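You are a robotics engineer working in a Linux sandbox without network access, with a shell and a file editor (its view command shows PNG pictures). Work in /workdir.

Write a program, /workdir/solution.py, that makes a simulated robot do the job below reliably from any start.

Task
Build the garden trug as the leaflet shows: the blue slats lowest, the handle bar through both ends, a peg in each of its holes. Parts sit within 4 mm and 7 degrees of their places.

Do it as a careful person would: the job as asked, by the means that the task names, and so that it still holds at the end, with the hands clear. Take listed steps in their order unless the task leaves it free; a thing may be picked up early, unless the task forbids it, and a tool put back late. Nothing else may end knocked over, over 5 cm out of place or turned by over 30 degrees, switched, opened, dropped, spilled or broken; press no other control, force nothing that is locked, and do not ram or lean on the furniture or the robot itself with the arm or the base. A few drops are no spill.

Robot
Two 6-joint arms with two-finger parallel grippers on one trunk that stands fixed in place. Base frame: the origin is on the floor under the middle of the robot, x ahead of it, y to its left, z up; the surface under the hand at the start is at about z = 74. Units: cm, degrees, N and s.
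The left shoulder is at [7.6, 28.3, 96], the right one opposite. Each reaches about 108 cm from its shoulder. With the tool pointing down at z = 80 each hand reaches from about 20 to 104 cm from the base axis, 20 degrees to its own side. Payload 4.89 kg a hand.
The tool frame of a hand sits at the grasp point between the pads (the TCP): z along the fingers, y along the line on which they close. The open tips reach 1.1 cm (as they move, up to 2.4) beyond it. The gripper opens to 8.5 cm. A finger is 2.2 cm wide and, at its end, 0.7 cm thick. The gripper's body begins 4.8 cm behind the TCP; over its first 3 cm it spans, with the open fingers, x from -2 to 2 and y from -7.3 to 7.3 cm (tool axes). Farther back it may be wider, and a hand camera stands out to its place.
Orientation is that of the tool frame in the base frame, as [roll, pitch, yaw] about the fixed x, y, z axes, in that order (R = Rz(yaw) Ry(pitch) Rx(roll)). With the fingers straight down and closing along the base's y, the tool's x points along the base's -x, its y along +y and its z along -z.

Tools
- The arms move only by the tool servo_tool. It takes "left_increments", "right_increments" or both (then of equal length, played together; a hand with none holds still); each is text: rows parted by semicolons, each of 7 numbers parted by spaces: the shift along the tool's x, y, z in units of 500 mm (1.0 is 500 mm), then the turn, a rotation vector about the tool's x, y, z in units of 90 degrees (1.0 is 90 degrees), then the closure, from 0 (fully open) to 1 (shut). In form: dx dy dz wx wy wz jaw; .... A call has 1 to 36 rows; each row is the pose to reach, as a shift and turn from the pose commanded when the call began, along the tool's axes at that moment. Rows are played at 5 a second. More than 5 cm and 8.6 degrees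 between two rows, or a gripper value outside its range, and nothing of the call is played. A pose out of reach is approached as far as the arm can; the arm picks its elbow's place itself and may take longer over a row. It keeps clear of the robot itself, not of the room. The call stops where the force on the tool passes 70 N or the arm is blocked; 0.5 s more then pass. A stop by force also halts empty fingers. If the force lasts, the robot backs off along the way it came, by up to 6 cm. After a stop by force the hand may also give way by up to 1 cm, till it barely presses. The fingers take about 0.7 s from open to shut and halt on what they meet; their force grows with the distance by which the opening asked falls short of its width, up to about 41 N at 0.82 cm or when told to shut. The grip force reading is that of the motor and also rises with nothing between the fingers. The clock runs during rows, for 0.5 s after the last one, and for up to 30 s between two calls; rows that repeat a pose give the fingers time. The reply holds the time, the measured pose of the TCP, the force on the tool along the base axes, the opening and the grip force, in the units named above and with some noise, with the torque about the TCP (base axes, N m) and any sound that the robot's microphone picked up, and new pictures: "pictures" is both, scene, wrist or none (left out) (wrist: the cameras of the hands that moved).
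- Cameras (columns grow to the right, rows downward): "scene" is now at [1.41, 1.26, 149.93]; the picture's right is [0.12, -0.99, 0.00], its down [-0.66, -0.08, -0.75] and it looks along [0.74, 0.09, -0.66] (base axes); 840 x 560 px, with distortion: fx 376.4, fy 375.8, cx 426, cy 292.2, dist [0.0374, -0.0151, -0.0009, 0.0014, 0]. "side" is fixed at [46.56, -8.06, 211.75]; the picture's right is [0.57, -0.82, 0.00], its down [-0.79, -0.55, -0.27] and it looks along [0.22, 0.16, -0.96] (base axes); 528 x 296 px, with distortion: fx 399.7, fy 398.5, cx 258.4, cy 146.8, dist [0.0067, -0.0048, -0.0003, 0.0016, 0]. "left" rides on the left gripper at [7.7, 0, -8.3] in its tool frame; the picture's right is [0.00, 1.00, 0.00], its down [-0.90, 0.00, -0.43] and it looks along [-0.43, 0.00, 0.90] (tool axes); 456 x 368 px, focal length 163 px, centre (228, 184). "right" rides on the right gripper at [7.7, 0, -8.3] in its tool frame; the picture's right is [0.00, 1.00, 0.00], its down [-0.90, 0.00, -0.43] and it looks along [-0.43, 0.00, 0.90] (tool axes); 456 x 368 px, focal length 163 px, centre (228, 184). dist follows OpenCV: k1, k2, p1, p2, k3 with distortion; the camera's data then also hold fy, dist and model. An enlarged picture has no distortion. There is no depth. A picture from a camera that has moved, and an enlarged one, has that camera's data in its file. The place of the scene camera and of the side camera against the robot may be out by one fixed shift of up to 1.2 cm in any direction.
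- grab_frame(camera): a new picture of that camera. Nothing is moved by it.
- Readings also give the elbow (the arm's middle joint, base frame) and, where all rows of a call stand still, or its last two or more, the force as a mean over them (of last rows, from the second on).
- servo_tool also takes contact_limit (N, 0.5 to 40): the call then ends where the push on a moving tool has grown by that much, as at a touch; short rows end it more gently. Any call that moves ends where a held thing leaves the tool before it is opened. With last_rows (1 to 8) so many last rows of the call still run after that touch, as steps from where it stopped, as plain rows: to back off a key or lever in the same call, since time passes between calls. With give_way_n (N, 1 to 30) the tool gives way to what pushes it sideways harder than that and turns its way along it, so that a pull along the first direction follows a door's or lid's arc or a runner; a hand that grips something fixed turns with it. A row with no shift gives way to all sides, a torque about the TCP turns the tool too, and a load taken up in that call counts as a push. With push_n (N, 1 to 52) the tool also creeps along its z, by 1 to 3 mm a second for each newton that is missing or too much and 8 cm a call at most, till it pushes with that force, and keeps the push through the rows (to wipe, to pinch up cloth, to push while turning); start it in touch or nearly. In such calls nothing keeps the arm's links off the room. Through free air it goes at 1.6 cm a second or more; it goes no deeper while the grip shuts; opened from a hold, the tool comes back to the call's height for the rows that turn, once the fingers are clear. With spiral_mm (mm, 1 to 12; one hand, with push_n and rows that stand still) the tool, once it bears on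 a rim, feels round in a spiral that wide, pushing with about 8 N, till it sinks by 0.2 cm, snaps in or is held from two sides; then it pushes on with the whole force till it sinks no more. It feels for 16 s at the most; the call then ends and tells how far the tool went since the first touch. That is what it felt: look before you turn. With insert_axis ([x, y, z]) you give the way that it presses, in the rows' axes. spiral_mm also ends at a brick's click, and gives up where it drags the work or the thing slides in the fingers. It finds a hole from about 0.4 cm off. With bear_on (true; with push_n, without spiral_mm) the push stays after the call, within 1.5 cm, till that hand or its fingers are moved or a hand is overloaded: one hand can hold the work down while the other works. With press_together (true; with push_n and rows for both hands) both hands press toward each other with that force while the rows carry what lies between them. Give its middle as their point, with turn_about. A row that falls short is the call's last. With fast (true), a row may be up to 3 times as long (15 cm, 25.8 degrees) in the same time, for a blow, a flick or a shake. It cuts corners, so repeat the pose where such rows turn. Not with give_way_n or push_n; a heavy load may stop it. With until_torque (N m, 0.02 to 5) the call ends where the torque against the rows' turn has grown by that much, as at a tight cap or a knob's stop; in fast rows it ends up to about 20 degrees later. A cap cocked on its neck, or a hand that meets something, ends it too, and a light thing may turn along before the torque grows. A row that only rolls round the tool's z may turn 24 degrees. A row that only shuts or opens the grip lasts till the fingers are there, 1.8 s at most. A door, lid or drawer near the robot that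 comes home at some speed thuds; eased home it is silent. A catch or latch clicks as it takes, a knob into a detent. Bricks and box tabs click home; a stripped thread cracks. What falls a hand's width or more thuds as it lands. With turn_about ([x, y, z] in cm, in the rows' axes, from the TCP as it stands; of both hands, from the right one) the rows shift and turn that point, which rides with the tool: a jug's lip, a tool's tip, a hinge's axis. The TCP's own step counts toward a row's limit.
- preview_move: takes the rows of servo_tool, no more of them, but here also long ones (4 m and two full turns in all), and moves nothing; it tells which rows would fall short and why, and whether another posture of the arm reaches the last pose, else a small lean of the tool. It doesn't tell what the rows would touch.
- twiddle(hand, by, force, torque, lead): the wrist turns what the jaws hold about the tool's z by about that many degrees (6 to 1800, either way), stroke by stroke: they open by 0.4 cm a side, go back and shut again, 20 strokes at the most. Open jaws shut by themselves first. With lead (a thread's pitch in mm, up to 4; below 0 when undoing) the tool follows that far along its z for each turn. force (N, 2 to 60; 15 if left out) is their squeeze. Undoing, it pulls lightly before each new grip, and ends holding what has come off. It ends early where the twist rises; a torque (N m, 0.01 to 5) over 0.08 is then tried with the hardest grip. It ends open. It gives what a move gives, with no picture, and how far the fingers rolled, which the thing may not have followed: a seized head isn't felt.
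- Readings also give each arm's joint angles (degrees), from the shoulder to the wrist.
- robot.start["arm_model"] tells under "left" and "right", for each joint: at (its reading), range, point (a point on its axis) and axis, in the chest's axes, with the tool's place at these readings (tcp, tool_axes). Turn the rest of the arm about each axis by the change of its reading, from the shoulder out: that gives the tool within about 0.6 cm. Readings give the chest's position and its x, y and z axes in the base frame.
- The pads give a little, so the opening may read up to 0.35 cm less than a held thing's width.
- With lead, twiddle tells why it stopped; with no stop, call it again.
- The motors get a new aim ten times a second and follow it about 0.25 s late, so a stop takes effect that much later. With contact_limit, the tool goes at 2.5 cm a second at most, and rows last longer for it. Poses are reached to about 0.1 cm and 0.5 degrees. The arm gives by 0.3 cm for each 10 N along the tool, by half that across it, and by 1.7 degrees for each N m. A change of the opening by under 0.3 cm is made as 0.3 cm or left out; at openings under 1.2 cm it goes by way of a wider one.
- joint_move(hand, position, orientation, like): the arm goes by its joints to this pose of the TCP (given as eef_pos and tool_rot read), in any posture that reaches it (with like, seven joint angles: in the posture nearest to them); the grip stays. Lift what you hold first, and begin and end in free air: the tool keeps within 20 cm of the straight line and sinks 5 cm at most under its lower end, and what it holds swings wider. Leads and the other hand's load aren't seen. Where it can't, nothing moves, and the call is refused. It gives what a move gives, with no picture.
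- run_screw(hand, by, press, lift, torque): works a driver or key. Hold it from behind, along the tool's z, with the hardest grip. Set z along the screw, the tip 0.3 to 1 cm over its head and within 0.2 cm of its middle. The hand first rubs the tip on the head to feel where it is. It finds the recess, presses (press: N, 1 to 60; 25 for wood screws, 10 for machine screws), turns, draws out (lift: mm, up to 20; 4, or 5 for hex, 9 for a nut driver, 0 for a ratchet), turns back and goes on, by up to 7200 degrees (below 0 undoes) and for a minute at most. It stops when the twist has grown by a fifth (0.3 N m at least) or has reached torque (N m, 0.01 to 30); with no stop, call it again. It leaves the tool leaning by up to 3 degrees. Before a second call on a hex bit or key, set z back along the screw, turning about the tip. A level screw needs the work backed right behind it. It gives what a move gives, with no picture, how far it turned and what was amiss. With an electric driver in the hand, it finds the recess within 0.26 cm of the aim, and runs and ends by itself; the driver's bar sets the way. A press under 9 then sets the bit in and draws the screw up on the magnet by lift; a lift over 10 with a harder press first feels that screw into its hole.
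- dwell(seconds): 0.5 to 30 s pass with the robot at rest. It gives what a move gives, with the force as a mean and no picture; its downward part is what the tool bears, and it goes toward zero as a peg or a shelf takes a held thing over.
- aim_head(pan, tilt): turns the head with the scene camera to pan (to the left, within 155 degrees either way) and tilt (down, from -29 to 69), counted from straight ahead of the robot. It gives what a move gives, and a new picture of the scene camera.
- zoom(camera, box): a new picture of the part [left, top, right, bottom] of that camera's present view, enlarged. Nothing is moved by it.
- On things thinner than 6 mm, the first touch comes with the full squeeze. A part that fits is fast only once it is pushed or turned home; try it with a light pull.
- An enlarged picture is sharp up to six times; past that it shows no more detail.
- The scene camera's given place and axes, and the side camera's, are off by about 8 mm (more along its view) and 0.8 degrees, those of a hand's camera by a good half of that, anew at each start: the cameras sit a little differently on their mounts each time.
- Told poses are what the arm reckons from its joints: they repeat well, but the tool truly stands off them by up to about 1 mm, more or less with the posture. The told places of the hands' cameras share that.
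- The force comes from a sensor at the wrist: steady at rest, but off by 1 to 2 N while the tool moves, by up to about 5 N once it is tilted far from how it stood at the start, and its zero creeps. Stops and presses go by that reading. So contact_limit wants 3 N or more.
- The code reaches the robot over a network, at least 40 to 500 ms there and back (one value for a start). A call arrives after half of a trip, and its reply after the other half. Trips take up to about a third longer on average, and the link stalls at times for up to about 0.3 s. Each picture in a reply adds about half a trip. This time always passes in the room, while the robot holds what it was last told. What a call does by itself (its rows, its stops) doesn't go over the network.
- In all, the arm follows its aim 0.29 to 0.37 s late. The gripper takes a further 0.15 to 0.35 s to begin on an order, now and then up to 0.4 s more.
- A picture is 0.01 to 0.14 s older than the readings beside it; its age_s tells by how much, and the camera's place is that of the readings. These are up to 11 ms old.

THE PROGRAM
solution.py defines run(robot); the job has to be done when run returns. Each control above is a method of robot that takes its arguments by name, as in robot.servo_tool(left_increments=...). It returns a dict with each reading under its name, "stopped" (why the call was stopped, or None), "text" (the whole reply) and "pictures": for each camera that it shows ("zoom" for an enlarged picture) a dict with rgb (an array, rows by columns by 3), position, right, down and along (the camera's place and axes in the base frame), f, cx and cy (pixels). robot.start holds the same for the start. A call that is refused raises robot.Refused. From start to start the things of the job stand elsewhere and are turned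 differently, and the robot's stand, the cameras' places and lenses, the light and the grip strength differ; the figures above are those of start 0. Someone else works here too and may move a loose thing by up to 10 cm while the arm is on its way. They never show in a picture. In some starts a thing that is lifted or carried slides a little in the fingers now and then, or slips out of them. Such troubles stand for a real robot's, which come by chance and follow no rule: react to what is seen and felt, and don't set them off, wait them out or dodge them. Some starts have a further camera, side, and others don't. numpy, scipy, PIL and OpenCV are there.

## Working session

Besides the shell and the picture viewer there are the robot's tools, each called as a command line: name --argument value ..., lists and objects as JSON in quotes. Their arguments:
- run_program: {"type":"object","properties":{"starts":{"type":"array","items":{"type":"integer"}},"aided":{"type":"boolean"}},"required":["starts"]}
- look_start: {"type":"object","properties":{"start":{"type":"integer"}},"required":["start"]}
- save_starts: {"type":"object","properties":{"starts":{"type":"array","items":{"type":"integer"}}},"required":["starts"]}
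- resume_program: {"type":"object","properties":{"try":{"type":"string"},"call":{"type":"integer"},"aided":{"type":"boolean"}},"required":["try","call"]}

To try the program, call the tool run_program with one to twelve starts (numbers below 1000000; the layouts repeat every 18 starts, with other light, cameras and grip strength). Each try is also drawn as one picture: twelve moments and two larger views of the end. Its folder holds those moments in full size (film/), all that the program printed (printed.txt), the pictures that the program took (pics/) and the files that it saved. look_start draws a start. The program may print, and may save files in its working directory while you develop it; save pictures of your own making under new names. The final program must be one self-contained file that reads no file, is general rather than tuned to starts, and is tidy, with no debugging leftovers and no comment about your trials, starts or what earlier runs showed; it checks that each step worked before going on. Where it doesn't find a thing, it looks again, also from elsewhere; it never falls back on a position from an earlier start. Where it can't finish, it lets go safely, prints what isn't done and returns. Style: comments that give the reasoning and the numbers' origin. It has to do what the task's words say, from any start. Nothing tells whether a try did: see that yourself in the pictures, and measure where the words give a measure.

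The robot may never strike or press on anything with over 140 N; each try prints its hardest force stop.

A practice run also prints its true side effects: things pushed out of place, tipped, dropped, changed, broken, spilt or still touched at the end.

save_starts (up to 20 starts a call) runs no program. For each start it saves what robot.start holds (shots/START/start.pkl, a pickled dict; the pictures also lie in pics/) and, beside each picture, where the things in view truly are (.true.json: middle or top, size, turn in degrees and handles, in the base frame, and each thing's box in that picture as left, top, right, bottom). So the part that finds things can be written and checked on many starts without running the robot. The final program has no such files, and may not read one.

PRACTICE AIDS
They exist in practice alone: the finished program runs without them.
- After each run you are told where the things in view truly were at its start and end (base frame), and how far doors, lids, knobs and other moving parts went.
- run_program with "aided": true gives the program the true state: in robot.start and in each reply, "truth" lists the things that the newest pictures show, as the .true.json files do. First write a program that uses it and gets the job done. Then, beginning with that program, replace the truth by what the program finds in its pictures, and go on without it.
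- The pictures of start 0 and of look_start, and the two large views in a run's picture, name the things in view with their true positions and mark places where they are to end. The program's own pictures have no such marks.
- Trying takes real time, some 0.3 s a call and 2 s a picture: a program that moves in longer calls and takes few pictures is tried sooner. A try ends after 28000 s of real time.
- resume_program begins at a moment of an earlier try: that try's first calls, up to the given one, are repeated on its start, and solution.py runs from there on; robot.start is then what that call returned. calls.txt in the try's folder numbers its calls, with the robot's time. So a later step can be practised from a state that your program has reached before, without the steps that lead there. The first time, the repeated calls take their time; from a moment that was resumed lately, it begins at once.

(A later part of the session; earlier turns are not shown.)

```bash
cd /workdir && cat src/d_arms.py src/e_room.py
```

```text
# --------------------------------------------------------------------------------------------
# Moving and taking pictures
# --------------------------------------------------------------------------------------------

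class Dropped(Trouble):
    """The fingers have shut on nothing where they held a thing."""

    def __init__(self, thing):
        super().__init__(f"the {thing.name} slipped out of the fingers")
        self.thing = thing


class Arm:
    """One arm: its latest readings, the pose last commanded (its aim), and the thing in its
    hand (its load) with its pose there (the grip)."""

    def __init__(self, robot, name):
        # At rest the hand hides nothing of the table from the head's camera.
        self.name, self.rest = name, shift(45, 48 if name == "left" else -48, 108) @ DOWN
        self.linkage, self.camera = Linkage(robot.start, name), Camera(name)
        self.jaw, self.load, self.grip, self.width = 0.0, None, None, None
        self.note(robot.start)
        self.aim = self.pose

    def note(self, reply):
        axes = Rotation.from_euler("xyz", reply[self.name + "_tool_rot"], degrees=True)
        self.pose = pose(axes.as_matrix(), reply[self.name + "_eef_pos"])
        self.opening = reply[self.name + "_width"]
        self.force = np.array(reply[self.name + "_wrist_force"])
        if self.load:
            self.load.pose = self.pose @ self.grip

    def hold(self, thing):
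        """Count the thing as held, where it is now believed to be."""
        self.load, self.grip, self.width = thing, rigid(inv(self.pose) @ thing.pose), self.opening

    def stance(self, T=None):
        return Stance(self.linkage, self.pose if T is None else T, self.opening, self.load, self.grip)


class Rig:
    """The robot's controls, in poses and views."""

    def __init__(self, robot):
        self.robot = robot
        self.arms = [Arm(robot, name) for name in HANDS]
        self.head, self.head_picture = Camera("scene"), robot.start["pictures"]["scene"]
        self.shots = {}

    def other(self, arm):
        return self.arms[arm is self.arms[0]]

    def note(self, reply):
        self.shots = {}
        for arm in self.arms:
            arm.note(reply)
        return reply

    def play(self, arm, poses, **options):
        """Send the poses as rows. Returns why the robot stopped, if it did."""
        for first in range(0, len(poses), 36):
            batch = poses[first:first + 36]
            rows = [np.r_[between(arm.aim, T) / (50, 50, 50, 90, 90, 90), arm.jaw] for T in batch]
            text = ";".join(" ".join(f"{value:.7f}" for value in row) for row in rows)
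            try:
                reply = self.robot.servo_tool(**{arm.name + "_increments": text}, **options)
            except self.robot.Refused as refusal:
                raise Trouble(f"a move of the {arm.name} arm was refused: {refusal}")
            self.note(reply)
            # The arm takes up its aim in steps of 0.1 cm and 0.5 degrees. If it is farther off
            # than that explains, it was stopped or fell short, and rows count from where it is.
            distance, angle = apart(batch[-1], arm.pose)
            arm.aim = rigid(batch[-1]) if distance < 0.13 and angle < 0.5 else arm.pose
            for each in self.arms:
                if each.load and each.opening < each.width - 0.5:
                    load, each.load = each.load, None
                    raise Dropped(load)
            if reply["stopped"]:
                return reply["stopped"]
        return None

    def move(self, arm, path, pace=3.0, **options):
        """Go through the poses of the path at pace cm a row, easing out of and into each."""
        poses = []
        for A, B in zip([arm.aim, *path], path):
            fine = arm.linkage.glide(A, B, pace / 4, min(8.0, 3 * pace) / 4)
            picks = [k for k in range(1, len(fine) + 1)
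                     if k % 4 == 0 or k in (1, len(fine) - 3, len(fine) - 1, len(fine))]
            poses += [fine[k - 1] for k in picks]
        return self.play(arm, poses + poses[-1:], **options)

    def set_opening(self, arm, opening):
        """The opening falls evenly with the closure; 0 gives the hardest grip."""
        arm.jaw = float(np.clip(1 - opening / FULL_OPENING, 0, 1))
        self.play(arm, [arm.aim] * 3)

    def aim_head(self, target):
        x, y, z = target - self.head_picture["position"]
        reply = self.robot.aim_head(pan=float(np.degrees(np.arctan2(y, x))),
                                    tilt=float(np.degrees(np.arctan2(-z, np.hypot(x, y)))))
        self.head_picture = self.note(reply)["pictures"]["scene"]

    def blank(self, arm=None, T=None, stances=None):
        """The view that a hand's camera (None: the head's) would have, without taking it."""
        stances = stances or [each.stance() for each in self.arms if each is not arm]
        if arm is None:
            return View(Shot(self.head, told_pose(self.head_picture), stances), self.head_picture)
        T = arm.pose if T is None else T
        fingers = Thing("gripper", Gripper.at(arm.opening).shape, T)
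        return View(Shot(arm.camera, T @ MOUNT, stances, [fingers]),
                    self.robot.start["pictures"][arm.name])

    def look(self, arm, points, margin=1.5):
        """A picture from a hand's camera (None: the head's), enlarged round the points."""
        whole = self.blank(arm)
        pixels, depth = whole.project(points)
        border = margin * whole.f / np.maximum(depth, 5)[:, None]
        low = np.clip((pixels - border).min(0), 0, whole.size)
        high = np.clip((pixels + border).max(0), 0, whole.size)
        # Keep the picture's proportions; past six times there is no more detail.
        half = whole.size * np.clip(((high - low) / whole.size).max(), 1 / 6, 1) / 2
        middle = np.clip((low + high) / 2, half, whole.size - half)
        corners = [round(float(v)) for v in (*(middle - half), *(middle + half))]
        picture = self.robot.zoom(camera=whole.shot.camera.name, box=corners)["pictures"]["zoom"]
        if arm not in self.shots:
            # A picture's axes are told more finely than the tool's. A hand camera's place is
            # taken from the TCP, so that what it measures is in the terms that the arm moves in.
            told = told_pose(picture)
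            if arm is not None:
                told = pose((told @ inv(MOUNT))[:3, :3], arm.pose[:3, 3]) @ MOUNT
            whole.shot.told = told
            self.shots[arm] = whole.shot
        return View(self.shots[arm], picture)


def told_pose(picture):
    axes = Rotation.from_matrix(np.c_[picture["right"], picture["down"], picture["along"]])
    return pose(axes.as_matrix(), picture["position"])


# --------------------------------------------------------------------------------------------
# Keeping clear
# --------------------------------------------------------------------------------------------

# With less spare reach than this the elbow is so straight that the arm no longer follows well.
LEAST_SPARE = 0.6


class Room:
    """The things on the table, and the poses and ways by which the arms keep clear of them."""

    def __init__(self, rig):
        self.rig, self.table, self.things = rig, None, []

    @property
    def level(self):
        return self.table.pose[2, 3]

    def gap(self, arm, stance, others, most=2.0):
        """The least clearance of a stance, up to most. The links' model is rough and they have
        to keep 1 cm more; the other arm, in each of its stances, has to keep 2.5 cm more."""
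        solids = stance.hand + stance.load
        corners = np.vstack([solid.corners for solid in solids])
        if self.table:
            # The table's height is known better than any other measure. A wall may stand at
            # its left edge; on the right, the arms stay within 20 cm of their base at y = -42.
            edges = self.table.corners[:, 1]
            reach = np.vstack([stance.balls, np.c_[corners, np.zeros(len(corners))]])
            most = min(most, corners[:, 2].min() - self.level + 0.5,
                       (stance.balls[:, 2] - stance.balls[:, 3]).min(initial=999) - self.level - 1,
                       max(edges.max() - 2, 62) - (reach[:, 1] + reach[:, 3]).max(),
                       (reach[:, 1] - reach[:, 3]).min() - min(edges.min(), -62))
        for thing in self.things:
            if thing is not stance.held and thing is not arm.load and most > 0:
                most = stance.links_gap(thing, most + 1) - 1
                for solid in solids:
                    most = solid.gap(thing, most)
        for other in others:
            if most > 0:
                most = stance.gap(other, most + 2.5) - 2.5
        return most

    def strain(self, arm, poses, opening, others=()):
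        """How awkward the poses are for the empty hand: 0 with room all round, inf if barred."""
        spare = min(arm.linkage.spare(T) for T in poses)
        if spare < LEAST_SPARE:
            return np.inf
        gap = 1.0
        for T in poses:
            gap = self.gap(arm, Stance(arm.linkage, T, opening), others, gap)
            if gap < 0.15:
                return np.inf
        return 0.5 * max(0.0, 4 - spare) + 5 * (1 - gap) ** 2

    def route(self, arm, goal, margin=1.5):
        """The cheapest clear path to the goal over a net of stops, or None.

        Stops and legs are tested only when the cheapest path so far uses them.
        """
        start, others = arm.aim, [self.rig.other(arm).stance()]
        ends = [(T[:3, 3], self.gap(arm, arm.stance(T), others, margin)) for T in (start, goal)]

        def clear(T):
            # Near its ends the path may be as tight as they are.
            need = min([margin] + [gap - 0.15 + 0.15 * max(0.0, norm(T[:3, 3] - place) - 4)
                                   for place, gap in ends])
            return (arm.linkage.spare(T) > 0.3
                    and self.gap(arm, arm.stance(T), others, margin) >= need - 1e-6)

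        stops = [start, goal, *self.stops(arm, start, goal)]
        costs, passed = self.leg_costs(arm, np.array(stops)), {0, 1}
        for _ in range(200 if ends[1][1] > 0 else 0):
            before = dijkstra(costs, indices=0, return_predecessors=True)[1]
            if before[1] < 0:
                break
            path = [1]
            while path[0]:
                path.insert(0, before[path[0]])
            for item in (*path, *zip(path, path[1:])):
                if item in passed:
                    continue
                if isinstance(item, tuple):
                    poses = arm.linkage.glide(stops[item[0]], stops[item[1]], 1.5, 5)
                    barred = item
                else:
                    poses, barred = [stops[item]], (slice(None), item)
                if not all(clear(T) for T in poses[2::3] + poses[0::3] + poses[1::3]):
                    costs[barred] = 0
                    break
                passed.add(item)
            else:
                return [stops[k] for k in path[1:]]
        return None

    def stops(self, arm, start, goal):
        """Poses to pass through: over, between and beside the ends, and nearer to the arm's
        base, because the higher the hand, the shorter its reach."""
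        glide = arm.linkage.glide(start, goal, 5, 5)
        halfway, low = glide[len(glide) // 2], min(start[2, 3], goal[2, 3])
        heights = {round(z, 1) for z in (start[2, 3], goal[2, 3], *(low + np.arange(4, 33, 7)))}
        for T, attitudes in ((start, (start, halfway)), (halfway, (start, halfway, goal)),
                             (goal, (halfway, goal))):
            home = unit((arm.linkage.base - T[:3, 3])[:2])
            asides = [back * home for back in (0, 4, 11, 22)]
            if arm.load:
                asides += [(10, 0), (-10, 0), (0, 10), (0, -10)]
            for aside, z, attitude in itertools.product(asides, sorted(heights), attitudes):
                stop = pose(attitude[:3, :3], (*(T[:2, 3] + aside), z))
                if arm.linkage.spare(stop) > 0.5:
                    yield stop

    def leg_costs(self, arm, stops):
        """What each leg between two stops costs (0: not to be used).

        An empty hand keeps above the frame's height, where nothing that someone moves can get
        in its way. A load is carried low and over the table, so that it has not far to fall,
        and not across the open trug, out of which a small part could not be fetched.
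        """
        places = stops[:, :3, 3]
        cosines = (np.einsum("aij,bij->ab", stops[:, :3, :3], stops[:, :3, :3]) - 1) / 2
        lengths = norm(places[:, None] - places) + 6 * np.arccos(np.clip(cosines, -1, 1))
        weights = np.ones_like(lengths)
        if arm.load:
            places = (stops @ arm.grip)[:, :3, 3]
        for share in (0.1, 0.3, 0.5, 0.7, 0.9) if self.table else ():
            points = (places[:, None] * (1 - share) + places * share).reshape(-1, 3)
            height = points[:, 2] - self.level
            if arm.load:
                extra = height / 10 + 8 * (self.table.distance(points - (height + 1.5)[:, None] * UP) > -1)
                for frame in (thing for thing in self.things if thing.shape is FRAME):
                    extra += 4 * (abs(put(inv(frame.pose), points)[:, :2]) < (11, 6)).all(1)
            else:
                extra = 2.0 * (height < WALL_TOP + 4)
            weights += extra.reshape(lengths.shape) / 5
        return lengths * weights + 5

    def go(self, arm, goal, margin=1.5):
        """Take the hand to the goal; an idle arm that is in the way is sent aside."""
        other = self.rig.other(arm)
        path = self.route(arm, goal, margin)
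        if path is None and not other.load and apart(other.pose, other.rest)[0] > 1:
            self.travel(other, self.route(other, other.rest))
            path = self.route(arm, goal, margin)
        self.travel(arm, path or self.route(arm, goal, 0.5))

    def travel(self, arm, path):
        if path is None:
            raise Trouble(f"the {arm.name} arm has no clear way")
        # A loaded hand goes at 11 cm/s, an empty one at 20.
        stopped = self.rig.move(arm, path, pace=2.2 if arm.load else 4.0)
        if stopped or apart(arm.pose, path[-1])[0] > 1:
            raise Trouble(f"the {arm.name} arm did not get through: {stopped}")

    def park(self):
        """Both hands to the side, where they hide nothing from the head's camera."""
        for arm in self.rig.arms:
            if apart(arm.pose, arm.rest)[0] > 1:
                self.go(arm, arm.rest)

    def outlook(self, arm, points, hiders, merit, others, margin=2.0):
        """Take the hand to where its camera sees the points past the hiders, if it can.

        merit(direction, distance, T) rates a line of sight; the share of the points that show
        counts too. others are the stances of the other arm to keep clear of.
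        """
        target = (points.min(0) + points.max(0)) / 2
        lines = []
        for distance, lean, spin in itertools.product((22, 29, 36, 45), (0, 18, 35, 50),
                                                      range(-150, 151, 30)):
            for azimuth in range(0, 360, 40) if lean else (0,):
                R = turn("z", azimuth) @ turn("y", lean) @ turn("z", spin - azimuth) @ DOWN
                # The fingers fill the lower part of the picture. What lies 6 cm off the tool's
                # axis, on the camera's side, shows above them.
                T = shift(*target) @ R @ shift(-6, 0, -MOUNT[2, 3] - distance)
                lines.append((merit(R[:3, 2], distance, T) - abs(spin) / 900, T))
        rated = []
        for worth, T in sorted(lines, key=lambda line: -line[0]):
            if len(rated) > 60 or len(rated) > 5 and worth < max(rated, key=lambda r: r[0])[0]:
                break
            if arm.linkage.spare(T) < 2:
                continue
            stance = arm.stance(T)
            if (min(solid.corners[:, 2].min() for solid in stance.hand) > self.level + WALL_TOP + 1
                    and self.gap(arm, stance, others, margin) >= margin - 1e-6):
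                shown = self.rig.blank(arm, T, others[:1]).shows(points, hiders)
                rated.append((worth - 3 * (1 - shown.mean()), T))
        for _, T in sorted(rated, key=lambda line: -line[0])[:3]:
            if path := self.route(arm, T, margin):
                self.travel(arm, path)
                return True
        return False
```

```bash
cd /workdir && cat src/f_sight.py
```

```text
# --------------------------------------------------------------------------------------------
# Finding the things
# --------------------------------------------------------------------------------------------

# How far one shot may be off once its camera is calibrated: the arm's own error is up to 1 mm.
SLACK = (0.04, 0.04, 0.04, 0.06, 0.06, 0.06)
# How far a held part may be off, in the tool's axes: flat pads let it slide and turn only in
# their plane.
HELD = (0.4, 0.04, 0.4, 0.4, 3.0, 0.3)
SLAT_IN_RACK = RACK_FLOOR + SLAT_HALF[2]


class Sight:
    """Keeps the room's things where the cameras show them to be."""

    def __init__(self, rig, room):
        self.rig, self.room = rig, room
        self.frame = Thing("frame", FRAME, None)
        self.leaflet = Thing("leaflet", LEAFLET, None)
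        self.block = Thing("block", BLOCK, None)
        self.parts = [Thing(name, shape, None) for name, shape in (
            ("blue slat", BLUE_SLAT), ("blue slat", BLUE_SLAT), ("bar", BAR),
            ("plain slat", PLAIN_SLAT), ("plain slat", PLAIN_SLAT), ("peg", PEG), ("peg", PEG))]

    def besides(self, *things):
        return [thing for thing in self.room.things if thing not in things]

    def enter(self, thing, T):
        thing.pose = T
        if thing not in self.room.things:
            self.room.things.append(thing)

    def forget(self, thing):
        self.room.things = self.besides(thing)
        thing.pose = thing.seat = None

    def follow_frame(self):
        for part in self.parts:
            if part.seat is not None:
                part.pose = self.frame.pose @ part.seat

    # ---- the first look round

    def first_look(self):
        """Table, leaflet and frame, to a few cm: the head's camera is not calibrated yet."""
        rig, room = self.rig, self.room
        level = room.level if room.table else 74.0
        rig.aim_head(np.array([80.0, 10.0, level + 4]))
        view = rig.look(None, box((50, 110), AREA[2:], (level, level + 26)), 0)
        view.learn_tint(level)
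        room.table, room.things = view.table_top(level), []
        self.find_leaflet(view)
        score, T = self.sweep(FRAME, [view], [(shift(z=level), range(0, 180, 5))])
        if score < 0.35:
            raise Trouble("the frame is not to be seen")
        self.enter(self.frame, T)
        return view

    def find_leaflet(self, view):
        self.forget(self.leaflet)
        score, T = self.sweep(SHEET, [view], [(shift(z=self.room.level), range(-140, -39, 5))])
        if score > 0.5:
            sheet = Thing("sheet", SHEET, T)
            fit([view], [sheet], [loose(sheet)], self.room.things, (1.0, 0.6, 0.3))
            self.enter(self.leaflet, sheet.pose)

    def sweep(self, shape, views, rests, area=AREA, above=-10.0):
        search = Search(shape, views, self.room.things, self.room.table, above)
        return max(search.sweep(rests, area), key=lambda entry: entry[0], default=(-1.0, None))

    def calibrate(self):
        """Learn how the three cameras sit, with the frame as the gauge.

        A wrong mount makes the frame seem to move as the hand turns, so each hand looks from
        four attitudes that differ as much as its reach allows.
        """
        rig, room, frame = self.rig, self.room, self.frame
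        sightings = []
        for arm in rig.arms:
            attitudes = []

            def novelty(direction, distance, T):
                spread = min((2 * np.sqrt(max(0.0, 3 - np.sum(T[:3, :3] * A))) for A in attitudes),
                             default=-direction[2])
                return min(spread, 2.2) + 0.5 * norm(direction[:2]) * bool(attitudes) - abs(distance - 29) / 15

            for _ in range(4):
                if not room.outlook(arm, frame.corners, self.besides(frame), novelty,
                                    [rig.other(arm).stance()], 3.0):
                    break
                attitudes.append(arm.pose[:3, :3])
                if arm.camera.tint is None:
                    rig.look(arm, frame.corners, 99).learn_tint(room.level)
                sightings.append(self.sight_frame(rig.look(arm, frame.corners, 3.0)))
            room.park()
        sightings.append(self.sight_frame(rig.look(None, frame.corners, 4.0)))
        views = [view for view, _ in sightings]
        frame.pose = shift(*sightings[0][1][:2, 3], room.level) @ turn("z", heading(sightings[0][1]))
        for view, seen in sightings:
            view.shot.error = inv(view.shot.pose) @ frame.pose @ inv(seen) @ view.shot.pose
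        cameras = dict.fromkeys(view.shot.camera for view in views)
        unknowns = [loose(frame, (3, 3, 0.4, 0.05, 0.05, 5)),
                    *(Unknown(camera, "error", (1, 1, 1, 0.8, 0.8, 0.8), expected=np.eye(4))
                      for camera in cameras), *self.slack(views)]
        support = fit(views, [frame], unknowns, self.besides(frame), (0.5, 0.3, 0.3, 0.18, 0.1))[0]
        # If the frame was moved meanwhile, no mounts can bring the shots into agreement.
        if support[frame][0] < 0.55 or max(apart(np.eye(4), v.shot.error)[0] for v in views) > 0.3:
            for camera in cameras:
                camera.error = np.eye(4)
            raise Trouble("the cameras do not agree on where the frame stands")
        rig.shots = {}
        room.table.pose = shift(z=frame.pose[2, 3])

    def sight_frame(self, view):
        """The view, and where the frame seems to be in it."""
        seen = Thing("frame", FRAME, self.frame.pose)
        search = Search(FRAME, [view], self.besides(self.frame), self.room.table)
        seen.pose = search.climb(seen.pose, (2, 2, 0.5, 0, 0, 3), rounds=8)[1]
        support = fit([view], [seen], [loose(seen, (1, 1, 1, 0.7, 0.7, 3))],
                      self.besides(self.frame), (1.0, 0.7, 0.5, 0.3, 0.3, 0.18))[0]
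        if support[seen][0] < 0.55:
            raise Trouble("the frame is not where it was")
        return view, seen.pose

    @staticmethod
    def slack(views):
        return [Unknown(shot, "error", SLACK, expected=np.eye(4))
                for shot in dict.fromkeys(view.shot for view in views)]

    # ---- keeping track

    def overview(self):
        """Three enlarged views of the head's camera that cover the work area."""
        level, (x, y) = self.room.level, self.frame.pose[:2, 3]
        return [self.rig.look(None, box((x - 28, x + 20), (y + a, y + b), (level, level + 10)), 0)
                for a, b in ((-55, -8), (-24, 24), (8, 55))]

    def rests(self, shape):
        """The ways in which a part may be at rest, each with the headings to try, and how much
        of it, from the table up, may be hidden then."""
        level = self.room.level
        if shape is PEG:
            yield [(shift(z=level + PEG_HALF), [0])], -10.0
        elif shape is BAR:
            yield [(shift(z=level + BAR_SIDE), range(0, 180, 3))], -10.0
        elif shape is BLOCK:
            yield [(shift(z=level), range(0, 180, 10))], -10.0
        else:
            yield [(shift(z=level + SLAT_IN_RACK), range(0, 180, 4))], RACK_TOP + 0.2

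    def seek(self, thing, views, area=AREA):
        """Look for a thing whose place is not known. Returns whether it was found."""
        for rests, above in self.rests(thing.shape):
            score, T = self.sweep(thing.shape, views, rests, area, above)
            if score < (0.3 if thing.shape is PEG else 0.55):
                continue
            self.enter(thing, T)
            racked = above > 0 and not any(
                other.shape is RACK and other.gap(thing, 1.0) < 0.3 for other in self.room.things)
            if racked:
                self.room.things.append(rack := Thing("rack", RACK, raised(T, -SLAT_IN_RACK)))
            support = fit(views, [thing], [loose(thing)], self.room.things)[0][thing]
            if racked:
                rack.pose = raised(thing.pose, -SLAT_IN_RACK)
            if support[0] > 0.5:
                return True
            self.forget(thing)
            if racked:
                self.forget(rack)
        return False

    def confirm(self, thing, views):
        """Refine the pose of a thing at rest. False if it is not there, None if it is hidden."""
        others = self.besides(thing)
        if max(view.shows(put(thing.pose, thing.shape.probes), others).mean() for view in views) < 0.25:
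            return None
        search = Search(thing.shape, views, others, self.room.table)
        before = search.scores(thing.pose[None])[0]
        score, T = search.climb(thing.pose, (0.8, 0.8, 0, 0, 0, 20 / thing.shape.radius))
        if score > before + 0.1:
            thing.pose = T
        support = fit(views, [thing], [loose(thing), *self.slack(views)], others)[0][thing]
        return score > 0.15 and support[0] > 0.5

    def best_fit(self, thing, starts, views, doubt, handle=None, enough=0.85):
        """Fit the thing from one start after another, until one fits well; keep the best."""
        best = (-1.0, None)
        for start in starts:
            thing.pose = start
            share = fit(views, [thing], [loose(thing, doubt, handle)], self.room.things,
                        (0.5, 0.4, 0.3, 0.18, 0.1))[0][thing][0]
            best = max(best, (share, thing.pose), key=lambda entry: entry[0])
            if share > enough:
                break
        thing.pose = best[1]
        return best[0]

    def find_in_hand(self, part, pads, views):
        """Find a held part, which may have slid down or swung between the pads."""
        believed = part.pose

        def starts():
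            yield believed
            search = Search(part.shape, views, self.besides(part), self.room.table)
            for swing in (3, 15):
                yield search.climb(raised(believed, -0.5), (0.4, 0, 0.8, 0, swing, 0), pads, 7, 400)[1]
            for drop, swing in itertools.product((0.6, 1.2, 1.8, 0), (0, -4, 4)):
                yield raised(pads @ turn("y", swing) @ inv(pads) @ believed, -drop)

        return self.best_fit(part, starts(), views, HELD, pads)

    def find_frame(self, views):
        """Find the frame again, with the parts that are in it, after it has been moved."""
        frame, inside = self.frame, [part for part in self.parts if part.seat is not None]
        whole = Shape(FRAME.pieces + [put(part.seat, piece) for part in inside
                                      for piece in part.shape.pieces], "parts", grain=1.2)
        (x, y), yaw = frame.pose[:2, 3], round(heading(frame.pose))
        search = Search(whole, views, self.besides(frame, *inside), self.room.table)
        found = search.sweep([(shift(z=self.room.level), range(yaw - 40, yaw + 41, 5))],
                             (x - 16, x + 16, y - 16, y + 16))
        if found:
            frame.pose = found[0][1]
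            self.follow_frame()
        if not found or fit(views, [frame], [loose(frame)], self.room.things)[0][frame][0] < 0.5:
            raise Trouble("the frame is not to be seen")
        self.follow_frame()

    def review(self):
        """With the arms parked, check every loose thing and look for those that are missing."""
        views = self.overview()
        for thing in (self.frame, *self.parts):
            if thing.pose is not None and thing.seat is None:
                if self.confirm(thing, views) is False:
                    if thing is self.frame:
                        self.find_frame(views)
                    else:
                        self.forget(thing)
            self.follow_frame()
        for thing in (*self.parts, self.block):
            if thing.pose is None:
                self.seek(thing, views)
```

```bash
cd /workdir && cat src/g_job.py; cat dev/debug.py dev/hooks.py dev/replay.py dev/show.sh dev/stack.py dev/common.py dev/t_det.py; ls runs shots
```

```text
# --------------------------------------------------------------------------------------------
# Grips, and the ways of the parts into their places
# --------------------------------------------------------------------------------------------

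class Hold:
    """A way to hold a part: the tool's pose in the part's frame, and the width between the pads."""

    def __init__(self, tips, lean, width, cost, spin=0):
        self.tool = tips @ turn("y", lean) @ turn("z", spin) @ DOWN @ shift(z=-fingertip(width))
        self.width, self.cost = width, cost


def holds(shape):
    """The holds to choose from, the best first. All lean about the line on which the pads
    close, so that these stay flat on the part."""
    if shape is BAR:
        # The bar's last 3.2 cm stay outside the frame, so it is held 1.3 from its end (a finger
        # is 2.2 wide). The tips' lower corner stays 3 mm above the table.
        found = [Hold(shift(1.3 - BAR_HALF, 0, 1.1 * np.sin(np.radians(lean)) - 0.7), -lean,
                      2 * BAR_SIDE, abs(lean - 15) / 15, spin)
                 for lean in (8, 15, 25) for spin in (0, 180)]
    elif shape is PEG:
        # A peg's head ends 1.5 mm from the wall, so the fingers take it off their middle.
        found = [Hold(shift(side, 0, PEG_NECK + 0.45 + 1.1 * np.sin(np.radians(abs(lean)))), lean,
                      2 * HEAD_RADIUS, abs(lean) / 20 + abs(side))
                 for lean in (0, -15, 15, -30, 30, -45, 45) for side in (0, -0.5, 0.5)]
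    else:
        # The tips' lower corner reaches 2.3 cm down a slat: 3 mm short of the rack's rails.
        found = [Hold(shift(along, 0, SLAT_HALF[2] - 2.3 + 1.1 * np.sin(np.radians(abs(lean)))),
                      lean, 2 * SLAT_HALF[1], abs(along) / 4 + abs(lean) / 12)
                 for along in range(-8, 9, 2) for lean in range(-30, 31, 10)]
    return sorted(found, key=lambda hold: hold.cost)


def twins(thing):
    """The poses that the thing might as well have. A peg may be turned any way about its axis."""
    if thing.shape is PEG:
        upright = nearest_twin(PEG, thing.pose, turn("y", -90) if abs(thing.pose[2, 2]) < 0.9
                               else np.eye(4))
        return [upright @ turn("z", spin) for spin in range(0, 360, 15)]
    return [thing.pose @ twin for twin in thing.shape.turns]


class Way:
    """How a part goes in: its poses against the host, from free air to where it is let go.

    With each pose comes the point of the part that has to be right there, since the hand's
    attitude can only be set to a quarter of a degree.
    """

    def __init__(self, stations, cost=0.0):
        self.poses, self.keys = zip(*stations)
        self.cost = cost


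class Place:
    """A place in the trug: the part that belongs there, its pose against the host, its ways in."""

    def __init__(self, name, shape, seat, ways):
        self.name, self.shape, self.seat, self.ways = name, shape, seat, ways
        self.part = None


def slat_place(name, shape, side, row):
    seat = shift(0, side * GROOVE_Y, FLOOR + (2 * row + 1) * SLAT_HALF[2])
    # Above the grooves the sloping walls end at z = 13.9; the rails end at RAIL_TOP.
    bottoms = (14.6, RAIL_TOP + 0.7, seat[2, 3] - SLAT_HALF[2] + 0.08)
    return Place(name, shape, seat, [
        Way([(shift(0, side * GROOVE_Y, z + SLAT_HALF[2]) @ turn("z", spin), (0, 0, -SLAT_HALF[2]))
             for z in bottoms]) for spin in (0, 180)])


def bar_place():
    # The tip halts 1 cm before each wall. Once the bar is in the first window, the point at the
    # frame's middle is kept right, which shares an error of its direction between the two.
    tips = (-WALL_OUT - 1, WALL_IN - 1, BAR_HALF)
    keys = (BAR_HALF, BAR_HALF - tips[1], 0)
    return Place("the bar through both ends", BAR, shift(z=WINDOW_Z), [
        Way([(turn("z", spin) @ shift(tip - BAR_HALF, 0, WINDOW_Z), (key, 0, 0))
             for tip, key in zip(tips, keys)]) for spin in (0, 180)])


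def peg_place(name, end):
    # The host is the bar. Where the fingers have no room beside the wall, they let the peg go
    # with its shank half in and its head already past the wall's top, and it sinks home.
    seat = shift(end * BORE_X, 0, BAR_SIDE - PEG_NECK)
    shank = PEG_HALF + PEG_NECK
    return Place(name, PEG, seat, [
        Way([(raised(seat, z) @ turn("z", spin), (0, 0, -PEG_HALF))
             for z in (shank + 2.7, shank + 0.6, last)], cost)
        for last, cost in ((0.15, 0.0), (1.3, 2.0)) for spin in range(0, 360, 15)])


# --------------------------------------------------------------------------------------------
# The job
# --------------------------------------------------------------------------------------------

# The open fingers clear a part by this much on each side when they take it and let it go.
TAKING, LEAVING = 0.9, 0.55
# The hand looks at a part from this far above its hold.
HOVER = 5.0


class Job:
    def __init__(self, robot):
        self.rig = Rig(robot)
        self.room = Room(self.rig)
        self.sight = Sight(self.rig, self.room)
        self.frame = self.sight.frame
        self.bar = next(part for part in self.sight.parts if part.shape is BAR)
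        self.stages = [
            [slat_place("a blue slat in its groove", BLUE_SLAT, side, 0) for side in (-1, 1)],
            [slat_place("a plain slat on the blue one", PLAIN_SLAT, side, 1) for side in (-1, 1)],
            [bar_place()],
            [peg_place("a peg in the bar", end) for end in (-1, 1)]]

    def host(self, place):
        return self.bar if place.shape is PEG else self.frame

    # ---- planning

    def take_options(self, arm, thing, hold):
        """(strain, pose of the thing as the hold counts it), the easiest first."""
        options = []
        for twin in twins(thing):
            T = twin @ hold.tool
            if T[2, 2] < -0.5:
                strain = self.room.strain(arm, [T, raised(T, HOVER / 2), raised(T, HOVER)],
                                          hold.width + 2 * TAKING)
                if strain < np.inf:
                    options.append((strain + abs(arm.linkage.solve(T)[1]) / 150, twin))
        return min(options, key=lambda option: option[0], default=(np.inf, None))

    def put_options(self, arm, place, hold):
        options, host = [], self.host(place).pose
        for way in place.ways:
            if options and way.cost > min(cost for cost, _ in options):
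                continue
            poses = [host @ station @ hold.tool for station in way.poses]
            strain = self.room.strain(arm, [poses[-1], raised(poses[-1], 2), raised(poses[-1], 4),
                                            *poses[:-1]], hold.width + 2 * LEAVING)
            if strain < np.inf:
                options.append((strain + way.cost + abs(arm.linkage.solve(poses[0])[1]) / 150, way))
        return min(options, key=lambda option: option[0], default=(np.inf, None))

    def plan(self, part, place):
        """The easiest (cost, arm, hold, twin, way) that brings the part to the place."""
        best = (np.inf,)
        for hold, arm in itertools.product(holds(part.shape), self.rig.arms):
            cost = hold.cost + norm(part.middle - arm.linkage.base) / 60
            if cost < best[0]:
                strain, twin = self.take_options(arm, part, hold)
                if cost + strain < best[0]:
                    more, way = self.put_options(arm, place, hold)
                    if cost + strain + more < best[0]:
                        best = (cost + strain + more, arm, hold, twin, way)
        return best

    # ---- handling

    def guide(self, arm, goal, key, pace=0.6, guard=4.0):
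        """Bring the load to the goal pose, with its key point exact."""
        load = arm.load
        error = Rotation.from_matrix(goal[:3, :3] @ load.pose[:3, :3].T).as_rotvec(degrees=True)
        if abs(error).max() > 0.3:
            pivot = shift(*put(load.pose, key))
            self.rig.move(arm, [pivot @ twist(np.r_[0, 0, 0, error]) @ inv(pivot) @ arm.aim], 0.5)
        # Whole steps of the arm's 1 mm lattice are carried out as they are asked.
        step = np.round(put(goal, key) - put(load.pose, key), 1)
        if step.any():
            return self.rig.move(arm, [shift(*step) @ arm.aim], pace, contact_limit=guard)
        return None

    def take(self, arm, part, hold, twin):
        rig, room = self.rig, self.room
        part.pose = twin
        rig.set_opening(arm, hold.width + 2 * TAKING)
        room.go(arm, raised(twin @ hold.tool, HOVER))
        views = [rig.look(arm, part.corners), rig.look(None, part.corners, 4.0)]
        if not self.sight.confirm(part, views) or differ(part.shape, part.pose, twin) > 1.0:
            raise Trouble(f"the {part.name} is not where it was")
        part.pose = nearest_twin(part.shape, part.pose, twin)
        T = part.pose @ hold.tool
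        rig.move(arm, [raised(T, HOVER - 1)], 1.0)
        if rig.move(arm, [T], 0.6, contact_limit=4.0):
            raise Trouble(f"the fingers met something on the way down to the {part.name}")
        rig.set_opening(arm, 0)
        if not hold.width - 0.45 < arm.opening < hold.width + 0.2:
            raise Trouble(f"the fingers shut to {arm.opening} cm on the {part.name}")
        arm.hold(part)
        rig.move(arm, [raised(arm.aim, HOVER)], 1.0)

    def measure(self, arm, place, hold, way, station):
        """See the load against its host, and with that its grip."""
        rig, part, host = self.rig, arm.load, self.host(place)
        near = put(host.pose @ place.seat, part.shape.corners)
        points = np.vstack([part.corners, near if host is self.bar else self.frame.corners])
        margin = 3.5 if host is self.bar else 1.0
        views = [rig.look(camera, points, margin) for camera in (arm, None, rig.other(arm))]
        pads = arm.pose @ shift(z=fingertip(hold.width) - 1)
        things = list(dict.fromkeys((part, self.frame, host)))
        self.sight.find_in_hand(part, pads, views)
        unknowns = [loose(part, HELD, pads), loose(self.frame), *self.sight.slack(views)]
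        if host is self.bar:
            unknowns.append(loose(host, (0.3, 0.05, 0.04, 0.5, 0.15, 0.15), host.pose))
        support = fit(views, things, unknowns, self.room.things)[0]
        if host is self.bar:
            host.seat = inv(self.frame.pose) @ host.pose
        self.sight.follow_frame()
        arm.hold(part)
        if min(share for share, _ in support.values()) < 0.4:
            raise Trouble(f"the {part.name} does not show where it should")

    def insert(self, arm, place, hold, way):
        rig, part, host = self.rig, arm.load, self.host(place)
        self.room.go(arm, host.pose @ way.poses[0] @ inv(arm.grip))
        for station, (here, key) in enumerate(zip(way.poses[:-1], way.keys)):
            for _ in range(4):
                self.measure(arm, place, hold, way, station)
                goal = host.pose @ here
                settled = differ(part.shape, part.pose, goal) < 0.25
                self.guide(arm, goal, key)
                if settled:
                    break
            stopped = self.guide(arm, host.pose @ way.poses[station + 1], way.keys[station + 1], 0.5)
            if stopped and differ(part.shape, part.pose, host.pose @ way.poses[-1]) > 0.3:
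                raise Trouble(f"the {part.name} met something on its way in: {stopped}")
        if place.shape is BAR:
            self.measure(arm, place, hold, way, 2)
            self.guide(arm, host.pose @ way.poses[-1], way.keys[-1], 0.3)
        arm.load = None
        rig.set_opening(arm, hold.width + 2 * LEAVING)
        part.pose = nearest_twin(part.shape, host.pose @ place.seat, part.pose)
        if part.shape is BAR:
            part.pose = host.pose @ place.seat
        part.seat, place.part = inv(self.frame.pose) @ part.pose, part
        rig.move(arm, [raised(arm.aim, 4)], 1.0)

    def fit_next(self, places):
        rig, room = self.rig, self.room
        parts = [part for part in self.sight.parts
                 if part.shape is places[0].shape and part.pose is not None and part.seat is None]
        if not parts:
            raise Trouble("no part")
        place = max(places, key=lambda place: (self.host(place).pose @ place.seat)[0, 3])
        plans = [(self.plan(part, place), part) for part in parts]
        plan, part = min(plans, key=lambda entry: entry[0][0])
        if plan[0] == np.inf:
            raise Trouble(f"no arm can bring the {part.name} to its place")
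        _, arm, hold, twin, way = plan
        host, watcher = self.host(place), rig.other(arm)
        poses = [host.pose @ station @ hold.tool for station in way.poses]
        busy = [Stance(arm.linkage, T, hold.width + 2 * LEAVING, part, inv(hold.tool))
                for T in (poses[1], poses[0], poses[2], raised(poses[2], 4),
                          raised(twin @ hold.tool, HOVER), twin @ hold.tool)]
        points = np.vstack([put(host.pose @ station, part.shape.probes[::7])
                            for station in way.poses[1:2]])
        gaze = unit(points.mean(0) - rig.head_picture["position"])
        room.outlook(watcher, points, self.sight.besides(part), lambda direction, distance, T:
                     norm(np.cross(direction, gaze)) - distance / 40, busy)
        self.take(arm, part, hold, twin)
        self.insert(arm, place, hold, way)

    def build(self):
        ready, troubles = False, 0
        while troubles < 4:
            try:
                self.room.park()
                if not ready:
                    self.sight.first_look()
                    self.sight.calibrate()
                    self.sight.first_look()
                    ready = True
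                self.sight.review()
                places = next(filter(None, ([place for place in stage if place.part is None]
                                            for stage in self.stages)), None)
                if not places:
                    return
                self.fit_next(places)
            except Trouble as trouble:
                print(trouble)
                troubles += 1
                if isinstance(trouble, Dropped):
                    self.sight.forget(trouble.thing)
                if any(arm.load for arm in self.rig.arms):
                    return


def run(robot):
    Job(robot).build()


# ======================= development only =======================
import time as _time, pickle as _pickle, traceback as _tb, os as _os
np.set_printoptions(precision=2, suppress=True, linewidth=200)
_D = dict(n=0, truth={}, calls=0, t=0.0, job=None, cpu=_time.process_time())
import builtins as _b
_LOG = open('log.txt', 'w')
def _log(*a):
    _b.print(f"[{_D['calls']:3d} {_D['t']:5.0f}s]", *a, flush=True, file=_LOG)
    if a[0] == '>>>' or _os.getcwd().startswith('/workdir/tmp'): _b.print(f"[{_D['calls']:3d}]", *a)
def _overlay(v, things, others, h=420):
    k = h / v.size[1]
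    im = cv2.resize(np.ascontiguousarray(v.picture['rgb'][:, :, ::-1]).astype(np.uint8), None, fx=k, fy=k, interpolation=cv2.INTER_CUBIC if k > 1 else cv2.INTER_AREA)
    for t in things:
        i = t.shape.edges_seen(put(inv(t.pose), v.shot.pose[:3, 3])); X = put(t.pose, t.shape.points[i] + .02 * (t.shape.face_a[i] + t.shape.face_b[i]))
        if not len(X): continue
        X = X[v.shows(X, [o for o in (*things, *others) if o is not t])]
        for u in v.project(X)[0]: cv2.circle(im, tuple(np.round(((u + .5) * k - .5) * 8).astype(int)), 5, (255, 0, 255) if t.shape is FRAME else (255, 255, 0), -1, cv2.LINE_AA, 3)
    return im
def _save(tag, views, things, others):
    _D['n'] += 1
    ims = [_overlay(v, things, others) for v in views]
    rows = [np.hstack(ims[r:r + 3]) for r in range(0, len(ims), 3)]; w = max(r.shape[1] for r in rows)
    name = f"o{_D['n']:03d}_{tag}.jpg"
    cv2.imwrite(name, np.vstack([np.pad(r, ((0, 0), (0, w - r.shape[1]), (0, 0))) for r in rows]), [cv2.IMWRITE_JPEG_QUALITY, 88]); return name
def _fmt(T): return f"{T[:3,3]} rpy{Rotation.from_matrix(T[:3,:3]).as_euler('xyz',degrees=True).round(1)}"
_fit0 = fit
def fit(views, things, unknowns, others, *a, **k):
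    import sys
    before = [t.pose.copy() for t in things]
    r = _fit0(views, things, unknowns, others, *a, **k)
    who = sys._getframe(1).f_code.co_name
    moved = [differ(t.shape, b, t.pose) for t, b in zip(things, before)]
    quiet = who == 'confirm' and len(views) == 3 and moved[0] < 0.3 and r[0][things[0]][0] > 0.6
    if not quiet and who != 'best_fit':
        name = _save(who, views, things, others)
        _log(' fit', name, ' | '.join(f"{t.name} {r[0][t][0]:.2f}/{r[0][t][1]} d{m:.2f} {_fmt(t.pose) if who!='measure' else ''}" for t, m in zip(things, moved)))
    return r
def _wrap(cls, name, before=None, after=None):
    f = getattr(cls, name)
    def g(self, *a, **k):
        if before: before(self, *a, **k)
        t0 = _time.process_time(); r = f(self, *a, **k)
        if after: after(self, r, _time.process_time() - t0, *a, **k)
        return r
    setattr(cls, name, g)
class _Robot:
    def __init__(self, r): self.r, self.start, self.Refused = r, r.start, r.Refused; self.see(r.start)
    def see(self, rep):
        if not hasattr(self.r, 'replay'):
            _D.setdefault('tape', []).append({**rep, 'pictures': {n: {**p, 'rgb': None} for n, p in (rep.get('pictures') or {}).items()}})
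        _D['t'] = rep.get('time', _D['t']); _D['last'] = rep
        if rep.get('truth'): _D['truth'] = rep['truth']
    def __getattr__(self, n):
        f = getattr(self.r, n)
        def g(**k):
            _D['calls'] += 1; rep = f(**k); self.see(rep)
            if rep.get('stopped'): _log('  STOP', n, rep['stopped'], [(h, rep[h + '_wrist_force'], rep[h + '_width']) for h in HANDS])
            for line in rep.get('text', '').split('\n'):
                if any(w in line.lower() for w in ('sound', 'heard', 'thud', 'click', 'short', 'microphone')): _log('  TEXT', line)
            return rep
        return g
def _cal(s, r, dt):
    _log('calibrated', [(c.name, between(np.eye(4), c.error)) for c in (s.rig.head, *[a.camera for a in s.rig.arms])], 'level', round(s.room.level, 3))
_wrap(Sight, 'calibrate', after=_cal)
def _plan(s, r, dt, part, place):
    _log('plan', part.name, part.middle, '->', (s.host(place).pose @ place.seat)[:3, 3], f'{r[0]:.2f}', *((r[1].name, _fmt(r[2].tool)) if len(r) > 1 else ()), f'cpu {dt:.1f}')
_wrap(Job, 'plan', after=_plan)
_wrap(Room, 'outlook', after=lambda s, r, dt, arm, *a, **k: _log('outlook', arm.name, r, _fmt(arm.pose), f'cpu {dt:.1f}'))
def _meas(s, r, dt, arm, place, hold, way, station):
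    host = s.host(place)
    _log('  measured st', station, 'off', between(host.pose @ way.poses[station], arm.load.pose), 'grip', between(np.eye(4), arm.grip @ hold.tool), 'F', arm.force, 'w', arm.opening)
_wrap(Job, 'measure', after=_meas)
_wrap(Job, 'take', after=lambda s, r, dt, arm, *a: _log('took', arm.name, arm.opening, arm.force))
_wrap(Job, 'guide', after=lambda s, r, dt, arm, goal, *a, **k: _log('  guided', between(goal, arm.load.pose), arm.force))
_wrap(Room, 'route', after=lambda s, r, dt, arm, goal, *a, **k: (dt > 1.5 or r is None or arm.load) and _log('  route', arm.name, None if r is None else [T[:3, 3].round().tolist() for T in r], f'cpu {dt:.1f}'))
_wrap(Sight, 'best_fit', after=lambda s, r, dt, thing, *a, **k: dt > 0.8 and _log('  best_fit', thing.name, round(r, 2), f'cpu {dt:.1f}'))
def print(*a, **k): _log('>>>', *a)
_run0 = run
def run(robot):
    try: _run0(_Robot(robot))
    except Exception: print(_tb.format_exc()[-700:])
    _log('cpu', round(_time.process_time() - _D['cpu']))
    if 'tape' in _D: _pickle.dump(_D['tape'], open('tape.pkl', 'wb'))
"""Replay a run's replies against the present solution.py: python dev/replay.py RUN [last call]"""
import sys,os,pickle,cv2,glob,shutil
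class Done(BaseException): pass
class Fake:
    replay=True
    class Refused(Exception): pass
    def __init__(s,run,last=10**6):
        s.run=os.path.abspath(run);s.tape=pickle.load(open(s.run+'/tape.pkl','rb'));s.k=0;s.last=min(last,len(s.tape)-1);s.start=s.get(0)
    def get(s,k):
        r=dict(s.tape[k]);r['pictures']={n:{**p,'rgb':cv2.imread(f'{s.run}/pics/{k:03d}_{n}.png')[:,:,::-1]} for n,p in r['pictures'].items()};return r
    def __getattr__(s,n):
        def f(**k):
            if s.k>=s.last: raise Done
            if (n=='zoom')!=('zoom' in s.tape[s.k+1]['pictures']):
                if n!='zoom':
                    return next(s.get(j) for j in range(s.k,-1,-1) if 'left_width' in s.tape[j] and not s.tape[j].get('stopped'))
                while 'zoom' not in s.tape[s.k+1]['pictures']: s.k+=1
            s.k+=1;return s.get(s.k)
        return f
def replay(run,last=10**6):
    f=Fake(run,last);shutil.rmtree('/workdir/tmp/re',ignore_errors=True);os.makedirs('/workdir/tmp/re');os.chdir('/workdir/tmp/re')
    sys.path.insert(0,'/workdir');import solution
    try: solution.run(f)
    except Done: pass
    return solution
if __name__=='__main__': replay(sys.argv[1],*map(int,sys.argv[2:]))
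#!/bin/bash
# show.sh RUN [grep -v pattern]
grep -v -E "${2:-sight_frame|_seek|outlook|find_leaflet|guided}" /workdir/runs/$1/log.txt | cut -c1-${3:-200}
import sys,cv2,glob,numpy as np
run=sys.argv[1];ims=[]
for k in sys.argv[2:]:
    f=glob.glob(f'{run}/o{int(k):03d}_*.jpg') if k.isdigit() else glob.glob(f'{run}/{k}')
    ims+=[cv2.imread(x) for x in sorted(f)]
w=max(i.shape[1] for i in ims)
cv2.imwrite('/workdir/tmp/a.jpg',np.vstack([np.pad(i,((0,0),(0,w-i.shape[1]),(0,0))) for i in ims]),[cv2.IMWRITE_JPEG_QUALITY,90])
import sys; sys.path.insert(0,'/workdir/dev')
from lib import *
import pickle,time,glob
np.set_printoptions(precision=2,suppress=True,linewidth=180)
def load(path):
    d=pickle.load(open(path,'rb'));cams={n:Camera(n) for n in('scene','left','right')};shots={}
    def mk(q):
        key=(q['cam'],q['told'].tobytes())
        if key not in shots:
            g=Gripper.at(q.get('opening',8.5));shots[key]=Shot(cams[q['cam']],q['told'],[],[Thing(n,g.shape if n=='gripper' else g.camera,T) for n,T in q['solids']]);shots[key].links=q['capsules']
        return View(shots[key],q)
    return {k:(v if k=='truth' else [mk(q) for q in v] if isinstance(v,list) else mk(v)) for k,v in d.items()},cams
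COL=dict(red=(0,0,255),table=(0,70,0),wood=(80,200,255),blue=(255,100,0),white=(255,255,255))
def masks(v):
    im=np.zeros(v.rgb.shape,np.uint8)
    for k,c in COL.items(): im[v.mask(k)>0]=c
    im[v.cover((),True)]//=2
    return im
def overlay(v,things,others=(),k=1):
    im=cv2.resize(v.rgb[:,:,::-1].astype(np.uint8),None,fx=k,fy=k,interpolation=cv2.INTER_CUBIC)
    for t in things:
        i=t.shape.edges_seen(put(inv(t.pose),v.shot.pose[:3,3]));X=put(t.pose,t.shape.points[i]+.02*(t.shape.face_a[i]+t.shape.face_b[i]))
        X=X[v.shows(X,[o for o in (*things,*others) if o is not t])]
        for u in v.project(X)[0]: cv2.circle(im,tuple(np.round(((u+.5)*k-.5)*8).astype(int)),6,(255,0,255),-1,cv2.LINE_AA,3)
    return im
def sheet(ims,cols,name='/workdir/tmp/a.png',w=None):
    h0,w0=ims[0].shape[:2]
    if w: h0,w0=int(h0*w/w0),w
    ims=[cv2.resize(i,(w0,h0),interpolation=cv2.INTER_AREA) if i.shape[:2]!=(h0,w0) else i for i in ims]
    ims+=[np.zeros_like(ims[0])]*(-len(ims)%cols)
    cv2.imwrite(name,np.vstack([np.hstack(ims[r:r+cols]) for r in range(0,len(ims),cols)]))
from common import *
import sys
ims=[]
for s in (1,2,9,10,13,15):
    d,cams=load(f'runs/004_start{s}/log.pkl');t0=time.time()
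    d['area'].learn_tint(74);d['left'][0].learn_tint(74);d['right'][0].learn_tint(74)
    known=[];Z=74;table=d['area'].table_top(74);print(table.corners[:len(table.corners)//2,:2].round().tolist())
    def get(name,shape,rests,views,n=1,above=-10):
        for k in range(n):
            t1=time.time();c=Search(shape,views,known,table,above).sweep(rests)
            th=Thing(name,shape,c[0][1]);rk=[Thing('rack',RACK,th.pose@shift(z=-2.5))] if above>0 else []
            r,db=fit(views,[th],[loose(th)],known+rk)
            print(s,name,np.array([q[0] for q in c]),c[0][1][:3,3],th.pose[:3,3],round(heading(th.pose),1),np.array(r[th]),round(time.time()-t1,1))
            known.extend([th]+rk)
    V=[d['area']]
    get('leaflet',SHEET,[(shift(z=Z),range(-130,-50,5))],V)
    get('frame',FRAME,[(shift(z=Z),range(0,180,5))],V)
    V=[d['area']]+d['near']
    get('blue',BLUE_SLAT,[(shift(z=Z+2.5),range(0,180,4))],V,2,2.0)
    get('bar',BAR,[(shift(z=Z+1),range(0,180,3))],V)
    get('plain',PLAIN_SLAT,[(shift(z=Z+2.5),range(0,180,4))],V,2,2.0)
    get('block',BLOCK,[(shift(z=Z),range(0,180,10))],V)
    get('peg',PEG,[(shift(z=Z+2.5),[0])],d['near'],2)
    ims.append(overlay(d['area'],known,k=2)[200:750,300:1300])
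sheet(ims,2,w=900)
runs:
002_start0
003_start0
004_start1
004_start10
004_start13
004_start15
004_start2
004_start9
005_start0
006_start0
007_start0
008_start2
008_start4
008_start5
008_start6
009_start0
009_start2
009_start4
009_start5
009_start6
009_start7

shots:
0
1
10
11
12
13
14
15
16
17
2
3
4
5
6
7
8
9
```

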